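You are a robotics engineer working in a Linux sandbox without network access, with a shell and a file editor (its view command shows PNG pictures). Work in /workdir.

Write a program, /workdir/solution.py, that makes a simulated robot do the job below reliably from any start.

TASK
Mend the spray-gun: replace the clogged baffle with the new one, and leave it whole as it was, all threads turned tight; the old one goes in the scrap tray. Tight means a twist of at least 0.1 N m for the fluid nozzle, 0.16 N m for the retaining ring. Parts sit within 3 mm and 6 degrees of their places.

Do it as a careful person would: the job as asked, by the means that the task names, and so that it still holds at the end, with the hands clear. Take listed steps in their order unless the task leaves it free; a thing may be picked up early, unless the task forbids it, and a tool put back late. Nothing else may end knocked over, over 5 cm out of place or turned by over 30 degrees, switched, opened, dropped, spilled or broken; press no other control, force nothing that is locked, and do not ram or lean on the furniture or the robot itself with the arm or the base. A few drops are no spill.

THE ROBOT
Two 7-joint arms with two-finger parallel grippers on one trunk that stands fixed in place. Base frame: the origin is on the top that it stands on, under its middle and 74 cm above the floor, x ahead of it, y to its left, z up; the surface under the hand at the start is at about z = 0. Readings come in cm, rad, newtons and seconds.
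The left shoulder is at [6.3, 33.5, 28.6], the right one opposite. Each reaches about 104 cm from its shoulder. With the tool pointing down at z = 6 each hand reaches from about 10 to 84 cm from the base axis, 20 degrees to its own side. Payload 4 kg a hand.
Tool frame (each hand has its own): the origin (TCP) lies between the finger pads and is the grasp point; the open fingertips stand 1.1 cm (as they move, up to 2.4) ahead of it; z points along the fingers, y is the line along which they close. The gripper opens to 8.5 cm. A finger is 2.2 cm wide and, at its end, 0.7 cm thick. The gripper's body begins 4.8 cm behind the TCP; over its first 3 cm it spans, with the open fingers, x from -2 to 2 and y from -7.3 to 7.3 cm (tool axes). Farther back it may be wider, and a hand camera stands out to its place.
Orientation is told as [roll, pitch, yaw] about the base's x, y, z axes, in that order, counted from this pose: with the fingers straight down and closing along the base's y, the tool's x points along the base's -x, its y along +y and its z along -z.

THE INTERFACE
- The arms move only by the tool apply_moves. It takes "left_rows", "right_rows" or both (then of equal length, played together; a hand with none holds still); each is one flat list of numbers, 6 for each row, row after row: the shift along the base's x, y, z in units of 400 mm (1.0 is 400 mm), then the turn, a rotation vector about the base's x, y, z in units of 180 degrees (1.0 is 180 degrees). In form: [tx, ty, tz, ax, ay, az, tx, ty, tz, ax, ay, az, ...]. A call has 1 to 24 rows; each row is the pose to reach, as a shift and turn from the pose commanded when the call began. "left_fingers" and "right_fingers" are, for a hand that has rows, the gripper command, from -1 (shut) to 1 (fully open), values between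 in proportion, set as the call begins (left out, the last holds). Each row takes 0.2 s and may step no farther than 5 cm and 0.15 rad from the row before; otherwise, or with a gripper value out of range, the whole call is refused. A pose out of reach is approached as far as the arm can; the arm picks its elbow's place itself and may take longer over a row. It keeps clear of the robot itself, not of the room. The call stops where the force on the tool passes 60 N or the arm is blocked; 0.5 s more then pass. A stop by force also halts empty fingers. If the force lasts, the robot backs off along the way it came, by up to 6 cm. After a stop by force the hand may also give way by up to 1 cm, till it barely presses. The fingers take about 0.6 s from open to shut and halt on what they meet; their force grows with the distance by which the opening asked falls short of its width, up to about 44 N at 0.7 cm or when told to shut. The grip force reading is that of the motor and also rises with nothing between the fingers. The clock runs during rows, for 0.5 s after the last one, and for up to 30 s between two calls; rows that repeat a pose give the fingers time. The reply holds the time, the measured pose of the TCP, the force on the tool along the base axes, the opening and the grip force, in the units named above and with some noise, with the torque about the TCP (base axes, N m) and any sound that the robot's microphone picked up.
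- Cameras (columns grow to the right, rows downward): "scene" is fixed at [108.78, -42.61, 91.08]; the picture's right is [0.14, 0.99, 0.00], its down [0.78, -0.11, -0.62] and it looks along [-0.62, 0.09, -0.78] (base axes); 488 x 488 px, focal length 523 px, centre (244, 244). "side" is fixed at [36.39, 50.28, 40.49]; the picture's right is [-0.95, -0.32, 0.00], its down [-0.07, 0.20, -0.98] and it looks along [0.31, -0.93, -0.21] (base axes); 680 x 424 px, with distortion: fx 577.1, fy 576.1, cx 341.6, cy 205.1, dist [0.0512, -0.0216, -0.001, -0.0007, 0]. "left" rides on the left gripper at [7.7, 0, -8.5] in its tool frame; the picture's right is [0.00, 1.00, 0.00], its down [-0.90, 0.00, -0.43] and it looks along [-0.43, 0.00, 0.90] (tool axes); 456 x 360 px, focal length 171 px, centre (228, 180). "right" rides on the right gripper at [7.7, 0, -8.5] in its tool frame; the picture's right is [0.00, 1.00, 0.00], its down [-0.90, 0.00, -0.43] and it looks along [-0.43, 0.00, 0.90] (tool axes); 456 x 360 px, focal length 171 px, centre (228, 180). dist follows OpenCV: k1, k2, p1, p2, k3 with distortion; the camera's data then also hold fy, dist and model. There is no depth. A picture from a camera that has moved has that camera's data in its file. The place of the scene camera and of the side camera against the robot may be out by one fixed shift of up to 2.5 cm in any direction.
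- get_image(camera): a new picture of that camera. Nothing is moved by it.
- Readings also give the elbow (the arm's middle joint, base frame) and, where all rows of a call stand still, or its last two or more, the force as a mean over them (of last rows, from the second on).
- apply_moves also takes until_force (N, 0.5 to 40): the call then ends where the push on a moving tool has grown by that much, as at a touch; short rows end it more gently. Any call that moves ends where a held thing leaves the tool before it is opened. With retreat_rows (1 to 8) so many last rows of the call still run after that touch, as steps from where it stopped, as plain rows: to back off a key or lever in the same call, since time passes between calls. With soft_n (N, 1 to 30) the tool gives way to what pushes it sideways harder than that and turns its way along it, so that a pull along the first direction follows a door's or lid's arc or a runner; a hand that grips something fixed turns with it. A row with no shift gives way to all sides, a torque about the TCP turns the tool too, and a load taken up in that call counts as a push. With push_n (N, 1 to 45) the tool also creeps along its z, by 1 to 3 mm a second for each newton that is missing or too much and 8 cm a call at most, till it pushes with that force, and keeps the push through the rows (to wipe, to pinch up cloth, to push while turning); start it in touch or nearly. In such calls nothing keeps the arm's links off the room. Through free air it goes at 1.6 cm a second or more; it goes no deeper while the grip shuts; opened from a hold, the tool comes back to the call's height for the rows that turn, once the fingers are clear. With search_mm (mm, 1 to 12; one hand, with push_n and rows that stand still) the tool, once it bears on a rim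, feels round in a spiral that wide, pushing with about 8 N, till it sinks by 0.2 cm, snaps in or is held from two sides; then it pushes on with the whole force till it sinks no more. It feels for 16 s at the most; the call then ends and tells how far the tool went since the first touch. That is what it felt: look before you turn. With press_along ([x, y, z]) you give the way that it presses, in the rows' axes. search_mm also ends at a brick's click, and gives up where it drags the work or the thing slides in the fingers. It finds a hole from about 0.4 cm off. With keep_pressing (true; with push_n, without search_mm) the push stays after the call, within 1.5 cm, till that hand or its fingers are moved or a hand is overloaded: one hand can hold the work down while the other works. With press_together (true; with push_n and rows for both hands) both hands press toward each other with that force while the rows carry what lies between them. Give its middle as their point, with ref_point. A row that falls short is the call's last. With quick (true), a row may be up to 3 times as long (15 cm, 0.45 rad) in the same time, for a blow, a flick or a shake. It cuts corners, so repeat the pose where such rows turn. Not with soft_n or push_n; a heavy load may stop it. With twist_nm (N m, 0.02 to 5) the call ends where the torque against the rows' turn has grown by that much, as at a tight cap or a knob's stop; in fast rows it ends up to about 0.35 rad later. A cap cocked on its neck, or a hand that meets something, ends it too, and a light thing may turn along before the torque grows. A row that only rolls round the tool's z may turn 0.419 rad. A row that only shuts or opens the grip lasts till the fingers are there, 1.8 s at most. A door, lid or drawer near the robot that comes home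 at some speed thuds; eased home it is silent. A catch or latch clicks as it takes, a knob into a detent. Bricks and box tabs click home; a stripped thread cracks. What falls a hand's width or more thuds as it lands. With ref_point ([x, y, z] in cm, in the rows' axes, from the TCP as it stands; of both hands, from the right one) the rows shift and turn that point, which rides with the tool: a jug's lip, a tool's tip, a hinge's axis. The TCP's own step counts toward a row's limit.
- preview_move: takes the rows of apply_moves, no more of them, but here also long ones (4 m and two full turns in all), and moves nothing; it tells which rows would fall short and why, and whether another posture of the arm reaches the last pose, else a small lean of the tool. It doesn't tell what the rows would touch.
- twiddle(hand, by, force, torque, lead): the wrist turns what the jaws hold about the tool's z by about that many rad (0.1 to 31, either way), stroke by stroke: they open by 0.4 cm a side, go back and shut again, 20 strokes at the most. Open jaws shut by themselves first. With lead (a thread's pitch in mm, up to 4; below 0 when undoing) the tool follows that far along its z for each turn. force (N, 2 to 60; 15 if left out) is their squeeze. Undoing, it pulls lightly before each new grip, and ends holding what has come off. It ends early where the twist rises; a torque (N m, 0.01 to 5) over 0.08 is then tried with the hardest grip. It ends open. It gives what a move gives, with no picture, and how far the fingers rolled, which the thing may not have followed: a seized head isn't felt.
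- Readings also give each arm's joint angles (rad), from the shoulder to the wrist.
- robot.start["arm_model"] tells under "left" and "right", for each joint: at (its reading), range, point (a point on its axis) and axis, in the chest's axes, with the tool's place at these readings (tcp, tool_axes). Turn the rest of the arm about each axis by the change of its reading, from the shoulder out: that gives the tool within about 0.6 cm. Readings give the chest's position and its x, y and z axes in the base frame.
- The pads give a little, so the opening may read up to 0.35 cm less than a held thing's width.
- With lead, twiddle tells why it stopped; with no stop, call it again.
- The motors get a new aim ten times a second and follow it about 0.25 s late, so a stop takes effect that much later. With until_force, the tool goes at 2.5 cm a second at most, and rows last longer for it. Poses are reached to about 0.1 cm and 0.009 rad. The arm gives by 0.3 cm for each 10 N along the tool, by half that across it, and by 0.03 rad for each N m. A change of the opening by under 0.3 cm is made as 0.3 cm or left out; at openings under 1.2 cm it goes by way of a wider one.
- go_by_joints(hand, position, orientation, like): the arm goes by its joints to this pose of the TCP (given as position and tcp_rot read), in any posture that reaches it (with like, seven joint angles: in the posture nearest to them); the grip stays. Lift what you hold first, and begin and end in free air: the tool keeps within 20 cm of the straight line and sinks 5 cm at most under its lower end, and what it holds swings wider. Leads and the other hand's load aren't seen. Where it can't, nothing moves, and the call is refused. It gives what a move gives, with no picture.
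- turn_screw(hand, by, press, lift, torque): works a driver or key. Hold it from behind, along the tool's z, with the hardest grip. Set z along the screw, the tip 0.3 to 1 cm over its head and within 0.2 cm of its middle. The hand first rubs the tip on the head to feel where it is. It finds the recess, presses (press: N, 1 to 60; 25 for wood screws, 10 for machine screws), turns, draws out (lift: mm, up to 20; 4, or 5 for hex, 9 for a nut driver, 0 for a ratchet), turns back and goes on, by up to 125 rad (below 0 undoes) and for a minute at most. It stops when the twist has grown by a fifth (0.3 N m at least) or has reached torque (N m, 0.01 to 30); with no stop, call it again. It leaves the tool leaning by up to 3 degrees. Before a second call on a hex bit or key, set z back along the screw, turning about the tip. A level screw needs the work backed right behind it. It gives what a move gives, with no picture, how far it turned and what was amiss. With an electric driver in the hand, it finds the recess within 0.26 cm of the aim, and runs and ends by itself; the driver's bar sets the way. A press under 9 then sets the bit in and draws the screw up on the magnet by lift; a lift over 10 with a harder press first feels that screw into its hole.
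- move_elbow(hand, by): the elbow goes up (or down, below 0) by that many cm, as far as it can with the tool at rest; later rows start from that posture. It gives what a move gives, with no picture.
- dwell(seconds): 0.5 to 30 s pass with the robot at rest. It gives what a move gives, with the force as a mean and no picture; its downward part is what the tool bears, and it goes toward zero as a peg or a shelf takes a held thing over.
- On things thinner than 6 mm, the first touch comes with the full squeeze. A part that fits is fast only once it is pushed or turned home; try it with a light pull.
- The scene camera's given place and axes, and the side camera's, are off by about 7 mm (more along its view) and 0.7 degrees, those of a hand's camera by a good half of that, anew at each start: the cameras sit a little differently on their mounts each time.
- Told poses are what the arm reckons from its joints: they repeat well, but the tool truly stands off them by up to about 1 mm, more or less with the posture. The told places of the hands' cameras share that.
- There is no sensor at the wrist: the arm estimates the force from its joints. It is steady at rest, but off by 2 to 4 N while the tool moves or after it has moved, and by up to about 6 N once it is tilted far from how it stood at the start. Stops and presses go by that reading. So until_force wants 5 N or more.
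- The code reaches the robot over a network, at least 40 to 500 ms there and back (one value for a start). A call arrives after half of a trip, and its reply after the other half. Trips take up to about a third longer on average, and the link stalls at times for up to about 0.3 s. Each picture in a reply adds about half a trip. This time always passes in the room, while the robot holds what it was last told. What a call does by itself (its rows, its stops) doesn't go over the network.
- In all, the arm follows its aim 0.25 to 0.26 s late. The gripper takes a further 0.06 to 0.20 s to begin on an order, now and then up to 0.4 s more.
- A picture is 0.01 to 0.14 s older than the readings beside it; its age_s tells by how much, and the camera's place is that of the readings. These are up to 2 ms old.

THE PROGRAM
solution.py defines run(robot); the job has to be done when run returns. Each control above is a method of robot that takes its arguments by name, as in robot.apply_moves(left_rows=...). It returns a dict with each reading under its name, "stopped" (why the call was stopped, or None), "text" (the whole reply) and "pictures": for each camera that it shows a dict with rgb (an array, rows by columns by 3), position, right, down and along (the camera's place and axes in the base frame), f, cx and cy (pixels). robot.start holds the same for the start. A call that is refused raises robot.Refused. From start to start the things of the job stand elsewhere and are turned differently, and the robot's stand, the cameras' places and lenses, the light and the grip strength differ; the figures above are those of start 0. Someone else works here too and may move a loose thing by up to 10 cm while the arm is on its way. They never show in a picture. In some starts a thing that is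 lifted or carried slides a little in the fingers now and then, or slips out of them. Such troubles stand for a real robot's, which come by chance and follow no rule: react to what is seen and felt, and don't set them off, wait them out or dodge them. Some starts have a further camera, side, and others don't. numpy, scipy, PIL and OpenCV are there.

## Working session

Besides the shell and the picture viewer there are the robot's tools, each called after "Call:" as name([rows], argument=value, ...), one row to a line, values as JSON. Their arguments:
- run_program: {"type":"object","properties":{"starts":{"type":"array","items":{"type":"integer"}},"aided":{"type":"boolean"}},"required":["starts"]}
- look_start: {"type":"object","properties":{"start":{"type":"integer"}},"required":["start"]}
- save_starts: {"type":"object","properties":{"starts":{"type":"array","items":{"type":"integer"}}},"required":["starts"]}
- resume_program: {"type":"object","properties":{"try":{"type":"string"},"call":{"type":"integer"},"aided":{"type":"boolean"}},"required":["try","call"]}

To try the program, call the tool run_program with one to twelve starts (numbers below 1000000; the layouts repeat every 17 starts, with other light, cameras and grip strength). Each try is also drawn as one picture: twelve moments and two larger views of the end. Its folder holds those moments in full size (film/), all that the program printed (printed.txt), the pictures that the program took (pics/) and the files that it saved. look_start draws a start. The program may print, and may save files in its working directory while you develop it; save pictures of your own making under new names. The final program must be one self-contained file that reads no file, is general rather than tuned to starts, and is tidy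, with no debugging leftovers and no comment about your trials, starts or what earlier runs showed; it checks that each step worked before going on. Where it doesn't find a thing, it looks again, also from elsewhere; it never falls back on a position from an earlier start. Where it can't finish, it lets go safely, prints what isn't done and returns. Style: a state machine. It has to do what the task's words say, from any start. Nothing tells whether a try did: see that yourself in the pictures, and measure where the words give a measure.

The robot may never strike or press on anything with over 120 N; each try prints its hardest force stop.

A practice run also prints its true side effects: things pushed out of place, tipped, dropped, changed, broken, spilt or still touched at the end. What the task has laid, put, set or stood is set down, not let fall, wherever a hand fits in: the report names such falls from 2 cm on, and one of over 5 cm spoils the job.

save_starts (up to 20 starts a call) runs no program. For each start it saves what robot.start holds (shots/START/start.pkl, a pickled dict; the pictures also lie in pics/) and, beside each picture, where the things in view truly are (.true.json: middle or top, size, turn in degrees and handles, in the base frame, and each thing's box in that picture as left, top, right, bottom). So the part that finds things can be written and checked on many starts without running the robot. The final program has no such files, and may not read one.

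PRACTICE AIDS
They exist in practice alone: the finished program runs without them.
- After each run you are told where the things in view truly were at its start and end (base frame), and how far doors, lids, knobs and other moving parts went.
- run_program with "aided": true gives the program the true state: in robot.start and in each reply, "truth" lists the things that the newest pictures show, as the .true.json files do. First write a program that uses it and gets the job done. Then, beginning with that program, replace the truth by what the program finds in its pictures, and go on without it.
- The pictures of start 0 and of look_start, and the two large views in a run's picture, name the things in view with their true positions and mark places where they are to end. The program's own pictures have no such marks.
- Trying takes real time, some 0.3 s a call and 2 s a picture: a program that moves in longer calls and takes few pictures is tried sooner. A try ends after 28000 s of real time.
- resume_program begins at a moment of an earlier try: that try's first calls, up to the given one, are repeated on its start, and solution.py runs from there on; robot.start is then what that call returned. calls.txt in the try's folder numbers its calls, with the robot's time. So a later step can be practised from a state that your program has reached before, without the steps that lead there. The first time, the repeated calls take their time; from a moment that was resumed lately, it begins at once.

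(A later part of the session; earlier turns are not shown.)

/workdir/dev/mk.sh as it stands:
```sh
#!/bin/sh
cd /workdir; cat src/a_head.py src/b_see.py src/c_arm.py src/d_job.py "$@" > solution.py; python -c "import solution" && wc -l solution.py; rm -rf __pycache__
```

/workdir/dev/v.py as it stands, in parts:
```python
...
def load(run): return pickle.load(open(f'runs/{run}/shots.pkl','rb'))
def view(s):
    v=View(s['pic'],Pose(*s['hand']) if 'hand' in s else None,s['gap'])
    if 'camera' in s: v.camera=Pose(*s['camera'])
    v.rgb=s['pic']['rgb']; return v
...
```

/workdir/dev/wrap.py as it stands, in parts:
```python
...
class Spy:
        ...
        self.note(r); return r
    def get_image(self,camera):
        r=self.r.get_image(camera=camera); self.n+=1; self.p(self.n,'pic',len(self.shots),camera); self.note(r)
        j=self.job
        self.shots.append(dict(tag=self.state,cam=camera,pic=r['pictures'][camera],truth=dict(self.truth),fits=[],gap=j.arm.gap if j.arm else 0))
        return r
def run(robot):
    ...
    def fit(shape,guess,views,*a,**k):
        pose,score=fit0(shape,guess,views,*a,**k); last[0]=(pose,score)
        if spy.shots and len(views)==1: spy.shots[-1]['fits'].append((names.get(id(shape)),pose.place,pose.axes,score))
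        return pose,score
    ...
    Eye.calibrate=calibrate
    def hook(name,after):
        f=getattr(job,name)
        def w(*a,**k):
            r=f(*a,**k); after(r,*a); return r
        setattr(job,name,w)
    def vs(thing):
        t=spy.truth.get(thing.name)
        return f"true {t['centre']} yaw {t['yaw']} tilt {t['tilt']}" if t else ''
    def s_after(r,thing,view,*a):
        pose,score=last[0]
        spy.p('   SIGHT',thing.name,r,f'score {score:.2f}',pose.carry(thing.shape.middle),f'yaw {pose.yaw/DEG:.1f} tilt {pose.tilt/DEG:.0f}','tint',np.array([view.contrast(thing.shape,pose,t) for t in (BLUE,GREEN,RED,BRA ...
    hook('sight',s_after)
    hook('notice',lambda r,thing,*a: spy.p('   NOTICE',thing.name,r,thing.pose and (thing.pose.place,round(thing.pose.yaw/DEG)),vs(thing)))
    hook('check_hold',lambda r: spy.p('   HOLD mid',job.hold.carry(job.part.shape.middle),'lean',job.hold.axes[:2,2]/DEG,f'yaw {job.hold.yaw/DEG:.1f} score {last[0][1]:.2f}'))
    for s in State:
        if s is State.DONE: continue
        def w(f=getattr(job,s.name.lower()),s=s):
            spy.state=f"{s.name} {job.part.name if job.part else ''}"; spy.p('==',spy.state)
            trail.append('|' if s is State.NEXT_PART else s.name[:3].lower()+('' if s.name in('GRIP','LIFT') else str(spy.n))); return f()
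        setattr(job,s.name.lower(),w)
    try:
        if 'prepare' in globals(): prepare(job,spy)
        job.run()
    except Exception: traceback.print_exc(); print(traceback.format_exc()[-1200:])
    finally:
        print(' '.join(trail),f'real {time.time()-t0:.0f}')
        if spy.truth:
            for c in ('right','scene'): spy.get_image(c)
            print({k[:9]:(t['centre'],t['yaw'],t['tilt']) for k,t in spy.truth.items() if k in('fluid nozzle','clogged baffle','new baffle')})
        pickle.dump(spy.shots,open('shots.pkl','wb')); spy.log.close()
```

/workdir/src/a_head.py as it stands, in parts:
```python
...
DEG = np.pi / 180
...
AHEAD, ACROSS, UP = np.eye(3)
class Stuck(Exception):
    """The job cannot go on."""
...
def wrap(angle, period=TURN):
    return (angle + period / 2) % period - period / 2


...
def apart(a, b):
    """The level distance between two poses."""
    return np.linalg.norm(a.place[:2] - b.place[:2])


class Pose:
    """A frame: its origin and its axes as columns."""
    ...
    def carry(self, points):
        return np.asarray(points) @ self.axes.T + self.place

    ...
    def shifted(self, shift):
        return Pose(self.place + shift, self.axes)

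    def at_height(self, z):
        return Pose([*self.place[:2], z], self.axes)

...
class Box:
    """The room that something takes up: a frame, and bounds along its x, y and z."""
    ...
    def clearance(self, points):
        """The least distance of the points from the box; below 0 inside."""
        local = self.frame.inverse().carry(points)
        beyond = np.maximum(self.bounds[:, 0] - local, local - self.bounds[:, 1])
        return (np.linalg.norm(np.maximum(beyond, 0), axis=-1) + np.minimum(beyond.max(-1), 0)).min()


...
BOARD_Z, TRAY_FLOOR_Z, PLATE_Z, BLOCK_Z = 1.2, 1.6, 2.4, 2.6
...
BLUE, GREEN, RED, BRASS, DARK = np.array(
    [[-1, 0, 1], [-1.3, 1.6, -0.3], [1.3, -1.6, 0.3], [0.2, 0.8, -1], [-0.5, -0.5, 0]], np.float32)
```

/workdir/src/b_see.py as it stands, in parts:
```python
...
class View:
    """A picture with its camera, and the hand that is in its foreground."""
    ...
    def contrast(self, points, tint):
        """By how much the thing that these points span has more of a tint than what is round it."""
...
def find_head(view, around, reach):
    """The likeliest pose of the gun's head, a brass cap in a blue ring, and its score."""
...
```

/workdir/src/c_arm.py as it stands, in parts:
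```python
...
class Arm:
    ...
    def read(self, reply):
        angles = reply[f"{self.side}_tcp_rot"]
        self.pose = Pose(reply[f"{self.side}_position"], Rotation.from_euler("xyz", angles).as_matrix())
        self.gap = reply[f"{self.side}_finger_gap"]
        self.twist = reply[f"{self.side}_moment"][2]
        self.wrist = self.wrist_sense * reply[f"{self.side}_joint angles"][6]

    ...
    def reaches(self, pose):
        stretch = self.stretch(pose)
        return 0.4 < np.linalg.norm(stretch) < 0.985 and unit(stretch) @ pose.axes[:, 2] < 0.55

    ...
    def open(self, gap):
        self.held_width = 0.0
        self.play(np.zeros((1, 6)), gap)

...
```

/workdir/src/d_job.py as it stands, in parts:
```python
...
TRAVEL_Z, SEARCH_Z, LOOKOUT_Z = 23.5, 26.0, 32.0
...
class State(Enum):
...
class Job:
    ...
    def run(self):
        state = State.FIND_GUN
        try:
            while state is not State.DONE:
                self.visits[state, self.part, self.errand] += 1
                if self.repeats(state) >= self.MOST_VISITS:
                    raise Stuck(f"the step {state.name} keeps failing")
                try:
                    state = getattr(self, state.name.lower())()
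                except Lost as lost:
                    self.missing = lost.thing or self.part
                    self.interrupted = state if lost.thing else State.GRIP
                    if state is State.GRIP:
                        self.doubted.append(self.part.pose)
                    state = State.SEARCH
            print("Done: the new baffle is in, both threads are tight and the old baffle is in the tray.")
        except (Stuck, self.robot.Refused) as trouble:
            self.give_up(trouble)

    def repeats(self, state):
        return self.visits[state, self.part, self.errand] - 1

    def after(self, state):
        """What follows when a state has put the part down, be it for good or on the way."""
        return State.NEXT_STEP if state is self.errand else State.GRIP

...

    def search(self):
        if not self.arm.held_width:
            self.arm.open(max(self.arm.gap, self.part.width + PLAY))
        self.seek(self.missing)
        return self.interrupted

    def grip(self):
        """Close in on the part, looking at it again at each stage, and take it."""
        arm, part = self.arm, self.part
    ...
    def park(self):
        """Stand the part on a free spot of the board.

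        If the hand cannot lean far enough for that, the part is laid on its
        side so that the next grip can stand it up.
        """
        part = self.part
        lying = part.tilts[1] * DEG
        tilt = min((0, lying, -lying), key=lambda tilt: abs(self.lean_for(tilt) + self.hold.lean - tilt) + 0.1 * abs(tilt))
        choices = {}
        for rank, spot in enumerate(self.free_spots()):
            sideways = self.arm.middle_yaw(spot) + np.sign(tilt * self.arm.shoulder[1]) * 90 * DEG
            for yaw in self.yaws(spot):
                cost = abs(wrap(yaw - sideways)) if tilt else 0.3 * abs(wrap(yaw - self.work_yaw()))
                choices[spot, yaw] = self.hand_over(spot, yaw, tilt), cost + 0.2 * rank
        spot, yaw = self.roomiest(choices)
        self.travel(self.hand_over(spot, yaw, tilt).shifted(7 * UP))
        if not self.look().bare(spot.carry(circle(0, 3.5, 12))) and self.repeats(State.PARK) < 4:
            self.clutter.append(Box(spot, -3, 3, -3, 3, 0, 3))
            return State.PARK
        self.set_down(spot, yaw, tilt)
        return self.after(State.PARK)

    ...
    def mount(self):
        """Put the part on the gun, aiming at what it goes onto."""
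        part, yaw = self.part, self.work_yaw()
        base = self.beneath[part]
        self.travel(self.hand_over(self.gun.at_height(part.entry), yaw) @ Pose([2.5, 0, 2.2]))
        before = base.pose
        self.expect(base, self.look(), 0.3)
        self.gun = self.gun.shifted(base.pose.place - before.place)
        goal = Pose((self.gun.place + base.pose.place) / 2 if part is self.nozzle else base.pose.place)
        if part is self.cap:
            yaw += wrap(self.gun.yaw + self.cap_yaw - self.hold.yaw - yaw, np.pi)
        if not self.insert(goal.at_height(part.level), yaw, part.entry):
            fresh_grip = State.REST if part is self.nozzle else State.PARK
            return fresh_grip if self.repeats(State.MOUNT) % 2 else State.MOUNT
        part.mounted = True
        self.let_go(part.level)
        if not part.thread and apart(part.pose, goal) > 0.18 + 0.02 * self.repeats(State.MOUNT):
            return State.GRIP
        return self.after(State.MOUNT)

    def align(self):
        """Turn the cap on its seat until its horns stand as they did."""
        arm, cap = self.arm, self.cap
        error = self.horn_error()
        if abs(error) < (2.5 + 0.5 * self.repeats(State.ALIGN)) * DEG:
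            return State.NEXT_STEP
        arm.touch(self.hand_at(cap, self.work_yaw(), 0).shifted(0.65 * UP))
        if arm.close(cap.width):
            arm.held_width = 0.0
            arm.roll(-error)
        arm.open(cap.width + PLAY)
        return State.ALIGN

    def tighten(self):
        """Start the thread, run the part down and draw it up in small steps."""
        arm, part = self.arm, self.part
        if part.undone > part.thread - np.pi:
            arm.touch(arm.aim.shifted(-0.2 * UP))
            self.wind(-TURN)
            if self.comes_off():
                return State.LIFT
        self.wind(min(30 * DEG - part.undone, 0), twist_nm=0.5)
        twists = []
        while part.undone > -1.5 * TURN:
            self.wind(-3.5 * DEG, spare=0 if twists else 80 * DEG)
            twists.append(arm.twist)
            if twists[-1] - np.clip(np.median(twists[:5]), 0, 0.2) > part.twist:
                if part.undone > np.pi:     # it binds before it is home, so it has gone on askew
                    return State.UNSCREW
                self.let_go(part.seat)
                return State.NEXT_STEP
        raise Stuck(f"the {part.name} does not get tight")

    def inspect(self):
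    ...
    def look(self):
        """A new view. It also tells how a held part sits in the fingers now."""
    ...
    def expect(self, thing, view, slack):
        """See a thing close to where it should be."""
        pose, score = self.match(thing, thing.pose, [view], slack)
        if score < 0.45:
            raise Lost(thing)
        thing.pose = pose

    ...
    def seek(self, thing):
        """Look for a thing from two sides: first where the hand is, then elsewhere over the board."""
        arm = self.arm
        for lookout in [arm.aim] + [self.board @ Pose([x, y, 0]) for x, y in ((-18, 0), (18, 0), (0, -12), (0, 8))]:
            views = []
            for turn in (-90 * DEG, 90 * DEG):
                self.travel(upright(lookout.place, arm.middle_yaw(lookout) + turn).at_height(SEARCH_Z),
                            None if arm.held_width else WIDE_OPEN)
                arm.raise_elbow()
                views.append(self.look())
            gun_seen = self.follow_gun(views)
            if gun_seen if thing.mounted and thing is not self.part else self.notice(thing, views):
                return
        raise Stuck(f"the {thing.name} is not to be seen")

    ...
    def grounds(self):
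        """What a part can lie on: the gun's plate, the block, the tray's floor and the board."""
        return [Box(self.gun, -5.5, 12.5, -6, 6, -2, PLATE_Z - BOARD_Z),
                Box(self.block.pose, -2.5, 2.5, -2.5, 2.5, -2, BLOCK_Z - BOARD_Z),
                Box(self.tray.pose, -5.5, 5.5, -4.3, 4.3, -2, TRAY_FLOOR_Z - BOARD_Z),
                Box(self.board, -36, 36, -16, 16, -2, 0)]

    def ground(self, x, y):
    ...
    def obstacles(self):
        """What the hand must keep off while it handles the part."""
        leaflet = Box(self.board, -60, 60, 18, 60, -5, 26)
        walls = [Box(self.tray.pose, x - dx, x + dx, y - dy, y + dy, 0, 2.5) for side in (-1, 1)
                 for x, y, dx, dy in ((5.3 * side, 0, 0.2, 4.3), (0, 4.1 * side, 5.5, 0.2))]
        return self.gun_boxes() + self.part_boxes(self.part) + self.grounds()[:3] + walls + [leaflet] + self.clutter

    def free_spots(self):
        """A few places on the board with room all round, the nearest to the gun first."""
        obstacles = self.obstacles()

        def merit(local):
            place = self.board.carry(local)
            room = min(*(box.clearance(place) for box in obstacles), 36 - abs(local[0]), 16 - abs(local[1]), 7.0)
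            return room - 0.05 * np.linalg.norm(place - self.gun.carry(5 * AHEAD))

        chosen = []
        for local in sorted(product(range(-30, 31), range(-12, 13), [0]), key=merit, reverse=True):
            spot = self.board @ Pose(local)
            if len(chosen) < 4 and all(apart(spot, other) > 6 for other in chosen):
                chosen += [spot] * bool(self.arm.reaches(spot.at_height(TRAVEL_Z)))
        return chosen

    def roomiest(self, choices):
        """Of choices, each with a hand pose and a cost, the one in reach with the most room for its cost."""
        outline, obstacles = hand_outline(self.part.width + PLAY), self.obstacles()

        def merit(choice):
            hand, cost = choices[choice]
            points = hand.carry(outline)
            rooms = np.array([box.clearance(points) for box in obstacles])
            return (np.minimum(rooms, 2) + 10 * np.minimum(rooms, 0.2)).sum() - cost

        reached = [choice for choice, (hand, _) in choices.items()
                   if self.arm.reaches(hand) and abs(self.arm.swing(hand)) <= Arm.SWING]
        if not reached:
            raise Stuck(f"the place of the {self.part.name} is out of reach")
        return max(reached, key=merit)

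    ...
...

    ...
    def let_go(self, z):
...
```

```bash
                needed = -(hand.inverse() @ part.pose).lean
                beyond = abs(needed - np.clip(needed, LEANS[0], LEANS[-1]))
                cost = (0.3 * abs(wrap(yaw - self.work_yaw())) + 0.3 * abs(needed) + 4 * (abs(needed) > 10 * DEG)
                        + 4 * (beyond > 5 * DEG) + 4 * (beyond > 100 * DEG))
                choices[yaw, lean] = hand, cost + 0.3 * self.repeats(State.GRIP) * random.random()
        return self.roomiest(choices)

    def hand_at(self, part, yaw, lean):
        """The hand's pose for gripping a part, at the nearest yaw that suits its shape."""
        pose, axis = part.pose, part.pose.axes[:, 2]
        if abs(axis[2]) < 0.9:
            yaw += wrap(np.arctan2(axis[1], axis[0]) - yaw, np.pi)
        elif part.period:
            yaw += wrap(pose.yaw + 90 * DEG - yaw, min(part.period, 90 * DEG))
        hand, length = leaning(yaw, lean), finger_length(part.width)
        if lean == 0 and pose.tilt < 10 * DEG:
            return hand.shifted(pose.carry(part.reach * UP))
        hand = hand.shifted(pose.carry(1.1 * part.shape.middle)) @ Pose((length - 0.45) * UP)
        tips = hand.carry(rectangle(-length, -1.1, 1.1, 0))[:, 2].min()
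        return hand.shifted(max(pose.carry(part.shape.points)[:, 2].min() + 0.3 - tips, 0) * UP)

    def lean_for(self, tilt):
        """The hand's lean that brings the held part nearest to a tilt."""
        lean = np.clip(wrap(tilt - self.hold.lean), LEANS[0] - 4 * DEG, LEANS[-1] + 4 * DEG)
        return lean * (abs(lean) > 2.5 * DEG)

    def hand_over(self, goal, yaw, tilt=0.0):
        """The hand's pose that rests the held part on goal."""
        hand = leaning(yaw, self.lean_for(tilt))
        held = hand @ self.hold
        return hand.shifted(self.part.shape.resting(held.axes, goal.place).place - held.place)

    # Handling

    def travel(self, hand, gap=None):
        """Go to a pose in free air: upright over the top of the gun, unless it is close by."""
        arm, here = self.arm, self.arm.aim
        if apart(here, hand) > 3.5 or np.abs(here.axes - hand.axes).max() > 0.35:
            if here.z < TRAVEL_Z - 1.6:
                if here.tilt > 10 * DEG:
                    arm.move(arm.drawn_in(here.shifted(4 * UP)))
                arm.move(arm.drawn_in(upright(here.place, here.yaw).at_height(TRAVEL_Z)))
            if hand.z < TRAVEL_Z - 1.6:
                arm.move(arm.drawn_in(upright(hand.place, hand.yaw).at_height(TRAVEL_Z)), gap)
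        arm.move(arm.drawn_in(hand), gap)

    def wind(self, angle, spare=0.0, **options):
        """Turn the gripped part along its thread, with a new grip whenever the wrist runs out.

        spare is how much of the wrist's range must be left at the end.
        """
        arm, part, sense, left = self.arm, self.part, np.sign(angle), abs(angle)
        while left > 1e-3:
            room = Arm.SWING - sense * arm.wrist
            if room < min(left + spare, 100 * DEG):
                sixth = 60 * DEG
                back = sixth * min(np.ceil((left + spare - room) / sixth), (2 * Arm.SWING - room + 10 * DEG) // sixth)
                arm.open(part.width + PLAY)
                if not (arm.roll(-sense * back) and arm.close(part.width)):
                    raise Lost
                continue
            stroke, before = sense * min(left, room), arm.wrist
            ended = arm.roll(stroke, stroke / TURN * part.pitch, **options)
            turned = stroke if ended else arm.wrist - before
            part.undone += turned
            part.pose = (part.pose @ leaning(turned, 0)).at_height(part.level)
            left = left - abs(stroke) if ended else 0

    def comes_off(self):
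        """Pull lightly on the gripped part; if it holds, go back."""
        start, z = self.arm.aim, self.arm.pose.z
        self.arm.go(start.at_height(z + 1.0), step=0.1, until_force=9)
        if self.arm.pose.z > z + 0.6:
            return True
        self.arm.go(start.at_height(z))
        return False

    def insert(self, goal, yaw, entry):
        """Lower the part to goal past the height entry, feeling for the way where it meets a rim."""
        arm, hand = self.arm, self.hand_over(goal, yaw)
        clear = hand.shifted((entry - goal.z + 0.6) * UP)
        height = clear.z
        for peck in PECKS:
            aim = hand @ Pose(peck)
            arm.move(aim.at_height(height))
            arm.touch(aim.shifted(-0.7 * UP))
            if arm.pose.z < hand.z + 0.35:
                return True
            height = arm.pose.z + 0.5
        arm.move(clear)
        return False

    def set_down(self, spot, yaw, tilt):
        hand = self.hand_over(spot, yaw, tilt)
        self.arm.move(hand.shifted(1.2 * UP))
        for _ in range(3):
            self.arm.touch(hand.shifted(-0.8 * UP))
            if self.arm.pose.z < hand.z + 0.4:
                break
        self.let_go(spot.z)

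    def let_go(self, z):
        """Open the fingers and see that the part stands there, with its foot at height z."""
        arm, part = self.arm, self.part
        pose = arm.pose @ self.hold
        part.pose = upright(pose.place, pose.yaw).at_height(z)
        arm.open(part.width + PLAY)
        if max(pose.tilt, arm.pose.tilt) > 10 * DEG:    # it may have come to rest any way up
            raise Lost
        try:
            self.expect(part, self.look(), 0.25)
        except Lost:
            raise Lost from None


def run(robot):
    Job(robot).run()
E
sed -i 's/^REST = Shape/BLOCK = Shape/; s/PLATE_Z, REST_Z = /PLATE_Z, BLOCK_Z = /' src/a_head.py; dev/mk.sh
```

```text
1229 solution.py
```

```bash
cd /workdir && python - <<'E'
s=open('src/d_job.py').read()
def rep(a,b):
    global s
    assert s.count(a)==1,(s.count(a),a)
    s=s.replace(a,b)
rep('''                    self.interrupted = state if lost.thing else State.GRIP
''','''                    going_on = self.arm.held_width or state in (State.ALIGN, State.INSPECT)
                    self.interrupted = state if going_on else State.GRIP
''')
rep('''        try:
            self.expect(part, self.look(), 0.25)
        except Lost:
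            raise Lost from None
''','''        self.expect(part, self.look(), 0.25)
''')
rep('''        self.seek(self.missing)
        return self.interrupted
''','''        self.seek(self.missing)
        if self.missing is self.old and self.grounds()[-1].clearance(self.old.pose.at_height(0).place) < -1:
            return State.NEXT_STEP
        return self.interrupted
''')
rep('''    def search(self):
''','''    def search(self):
        """Find what is missing and take the work up again. An old baffle in the tray may stay there."""
''')
rep('''        tilt = min((0, lying, -lying), key=lambda tilt: abs(self.lean_for(tilt) + self.hold.lean - tilt) + 0.1 * abs(tilt))
''','''        tilt = min((0, lying, -lying),
                   key=lambda tilt: abs(wrap(self.lean_for(tilt) + self.hold.lean - tilt)) + 0.1 * abs(tilt))
''')
rep("shifted(7 * UP))","shifted(12 * UP))")
rep('''        base = self.beneath[part]
''','''        base, put_aside = self.beneath[part], State.REST if part is self.nozzle else State.PARK
        if not base.mounted:
            self.plan[:0] = [(base, State.MOUNT), (part, self.errand)]
            self.errand = put_aside
            return put_aside
''')
rep('''            fresh_grip = State.REST if part is self.nozzle else State.PARK
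            return fresh_grip if self.repeats(State.MOUNT) % 2 else State.MOUNT
''','''            return put_aside if self.repeats(State.MOUNT) % 2 else State.MOUNT
''')
rep('''            arm.held_width = 0.0
''','')
rep('''                if part.undone > np.pi:     # it binds before it is home, so it has gone on askew
                    return State.UNSCREW
                self.let_go(part.seat)
                return State.NEXT_STEP
        raise Stuck(f"the {part.name} does not get tight")
''','''                if part.undone > np.pi:
                    break
                self.let_go(part.seat)
                return State.NEXT_STEP
        return State.UNSCREW    # it binds too early or not at all, so the thread has not taken properly
''')
rep("gun_seen if thing.mounted and thing is not self.part else","gun_seen if thing is self.seat else")
rep('''        """What a part can lie on: the gun's plate, the block, the tray's floor and the board."""
        return [Box(self.gun, -5.5, 12.5, -6, 6, -2, PLATE_Z - BOARD_Z),
                Box(self.block.pose, -2.5, 2.5, -2.5, 2.5, -2, BLOCK_Z - BOARD_Z),
                Box(self.tray.pose, -5.5, 5.5, -4.3, 4.3, -2, TRAY_FLOOR_Z - BOARD_Z),
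                Box(self.board, -36, 36, -16, 16, -2, 0)]
''','''        """What a part can lie on: the board, the gun's plate, the block and the tray's floor."""
        return [Box(self.board, -36, 36, -16, 16, -5, 0),
                Box(self.gun, -5.5, 12.5, -6, 6, -5, PLATE_Z - BOARD_Z),
                Box(self.block.pose, -2.5, 2.5, -2.5, 2.5, -5, BLOCK_Z - BOARD_Z),
                Box(self.tray.pose, -5.5, 5.5, -4.3, 4.3, -5, TRAY_FLOOR_Z - BOARD_Z)]
''')
rep('''        """What the hand must keep off while it handles the part."""''','''        """What else the hand must keep off while it handles the part."""''')
rep(" + self.grounds()[:3] + walls"," + walls")
rep('''        obstacles = self.obstacles()

''','''        obstacles = self.obstacles() + self.grounds()[1:]

''')
rep("PLAY), self.obstacles()","PLAY), self.obstacles() + self.grounds()")
rep('''            if len(chosen) < 4 and all(apart(spot, other) > 6 for other in chosen):
                chosen += [spot] * bool(self.arm.reaches(spot.at_height(TRAVEL_Z)))
        return chosen
''','''            if all(apart(spot, other) > 6 for other in chosen) and self.arm.reaches(spot.at_height(TRAVEL_Z)):
                chosen.append(spot)
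        return chosen[:4]
''')
rep("if apart(here, hand) > 3.5 or np.abs","if apart(here, hand) > 3.5 or abs(here.z - hand.z) > 8 or np.abs")
open('src/d_job.py','w').write(s)

s=open('dev/wrap.py').read()
rep('''    def get_image(self,camera):''','''    def move_elbow(self,**k):
        r=self.r.move_elbow(**k); self.n+=1; self.p(self.n,'elbow',r['right_joint angles'],r['right_position']); return r
    def get_image(self,camera):''')
rep("if spy.shots and len(views)==1: spy.shots[-1]['fits'].append((names.get(id(shape)),pose.place,pose.axes,score))",
    "for v in views:\n            if hasattr(v,'shot') and len(views)<3: v.shot['fits'].append((names.get(id(shape)),pose.place,pose.axes,score))")
a=s.index("    def hook(name,after)"); b=s.index("    for s in State:")
s=s[:a]+'''    def hook(name,after):
        f=getattr(job,name)
        def w(*a,**k):
            try: r=f(*a,**k)
            except Lost: after(False,*a); raise
            after(True if r is None else r,*a); return r
        setattr(job,name,w)
    def vs(thing):
        t=spy.truth.get(thing.name)
        return f"true {t['centre']} yaw {t['yaw']} tilt {t['tilt']}" if t else ''
    def s_after(r,thing,view,*a):
        pose,score=last[0]
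        spy.p('   SIGHT',thing.name,r,f'score {score:.2f}',pose.carry(thing.shape.middle),f'yaw {pose.yaw/DEG:.1f} tilt {pose.tilt/DEG:.0f}','tint',np.array([view.contrast(pose.carry(thing.shape.points),t) for t in (BLUE,GREEN,RED,BRASS,DARK)]),vs(thing))
    hook('expect',s_after)
    cands=[]
    hook('match',lambda r,*a: cands.append(r))
    n0=job.notice
    def notice(thing,views):
        cands.clear(); t=time.time()
        world={k:(v.pose.place,v.pose.axes,v.mounted) for k,v in vars(job).items() if isinstance(v,Thing) and v.pose and k not in('part','missing')}
        spy.shots[-1].setdefault('notice',[]).append(dict(thing=thing.name,n=len(views),world=world,gun=(job.gun.place,job.gun.axes),board=(job.board.place,job.board.axes)))
        r=n0(thing,views); top=[]
        for p,sc in sorted(cands,key=lambda c:-c[1]):
            if all(np.linalg.norm(p.place-q.place)>1 for q,_ in top): top.append((p,sc))
        spy.p('   NOTICE',thing.name,r,thing.pose and (thing.pose.carry(thing.shape.middle),thing.pose.axes[:,2]),vs(thing),f'{time.time()-t:.0f}s')
        spy.p('      CANDS',*[f'{sc:.2f}@{p.carry(thing.shape.middle).round(1)}/{p.tilt/DEG:.0f}' for p,sc in top[:4]])
        return r
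    job.notice=notice
    hook('look',lambda r: r and job.arm.held_width and spy.p('   HOLD mid',job.hold.carry(job.part.shape.middle),f'lean {job.hold.lean/DEG:.0f} yaw {job.hold.yaw/DEG:.1f} score {last[0][1]:.2f}'))
    hook('follow_gun',lambda r,v: spy.p('   GUN',r,job.gun.place,round(job.gun.yaw/DEG,1),max(round(f[3],2) for f in spy.shots[-1]['fits'] if f[0]=='PLATE')))
'''+s[b:]
s=s.replace("State.NEXT_PART","State.NEXT_STEP")
open('dev/wrap.py','w').write(s)
E
cat > dev/q1.py <<'E'
exec(open('dev/v.py').read().split("if __name__")[0])
for n in range(17):
    s=pickle.load(open(f'shots/{n}/start.pkl','rb')); out=[]; t=time.time()
    for c in ('scene','left','right'):
        h=Pose(s[c+'_position'],Rotation.from_euler('xyz',s[c+'_tcp_rot']).as_matrix()) if c!='scene' else None
        p,sc=find_head(View(s['pictures'][c],h,8.5),55*AHEAD,75)
        out.append(f"{c} {sc:.2f} {np.linalg.norm(p.place[:2]-[54.1,-37.1]):.1f}" if p else c+' -')
    print(n,*out,f'{time.time()-t:.0f}s')
E
python dev/q1.py; dev/mk.sh dev/wrap.py
```

```text
0 scene 1.67 2.5 left 1.44 0.3 right 1.34 0.8 7s
1 scene 1.53 1.7 left 1.33 0.5 right 0.26 13.1 8s
2 scene 1.43 1.3 left 1.38 0.9 right 1.10 0.2 8s
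3 scene 1.18 1.8 left 1.06 0.3 right 1.31 0.5 9s
4 scene 1.20 1.0 left 1.25 0.5 right 0.04 0.4 9s
5 scene 1.31 3.7 left 1.30 5.3 right 1.33 4.9 9s
6 scene 1.20 3.1 left 1.47 0.3 right 0.55 0.6 8s
7 scene 1.38 1.7 left 1.15 1.0 right 1.13 0.4 9s
8 scene 1.20 2.8 left 1.52 0.4 right 1.25 0.4 9s
9 scene 1.61 3.5 left 1.13 0.4 right 1.50 0.2 8s
10 scene 1.61 6.3 left 1.65 4.3 right 1.69 4.8 8s
11 scene 1.80 2.4 left 1.29 0.6 right 0.95 0.5 9s
12 scene 1.20 2.9 left 1.11 0.6 right 0.78 0.5 8s
13 scene 1.59 1.6 left 1.48 0.6 right 0.03 0.3 8s
14 scene 1.33 6.4 left 1.08 4.5 right 1.52 5.0 9s
15 scene 1.43 2.6 left 1.63 1.1 right 0.73 0.1 8s
16 scene 1.33 4.6 left 1.07 0.3 right 1.26 0.4 8s
1336 solution.py
```

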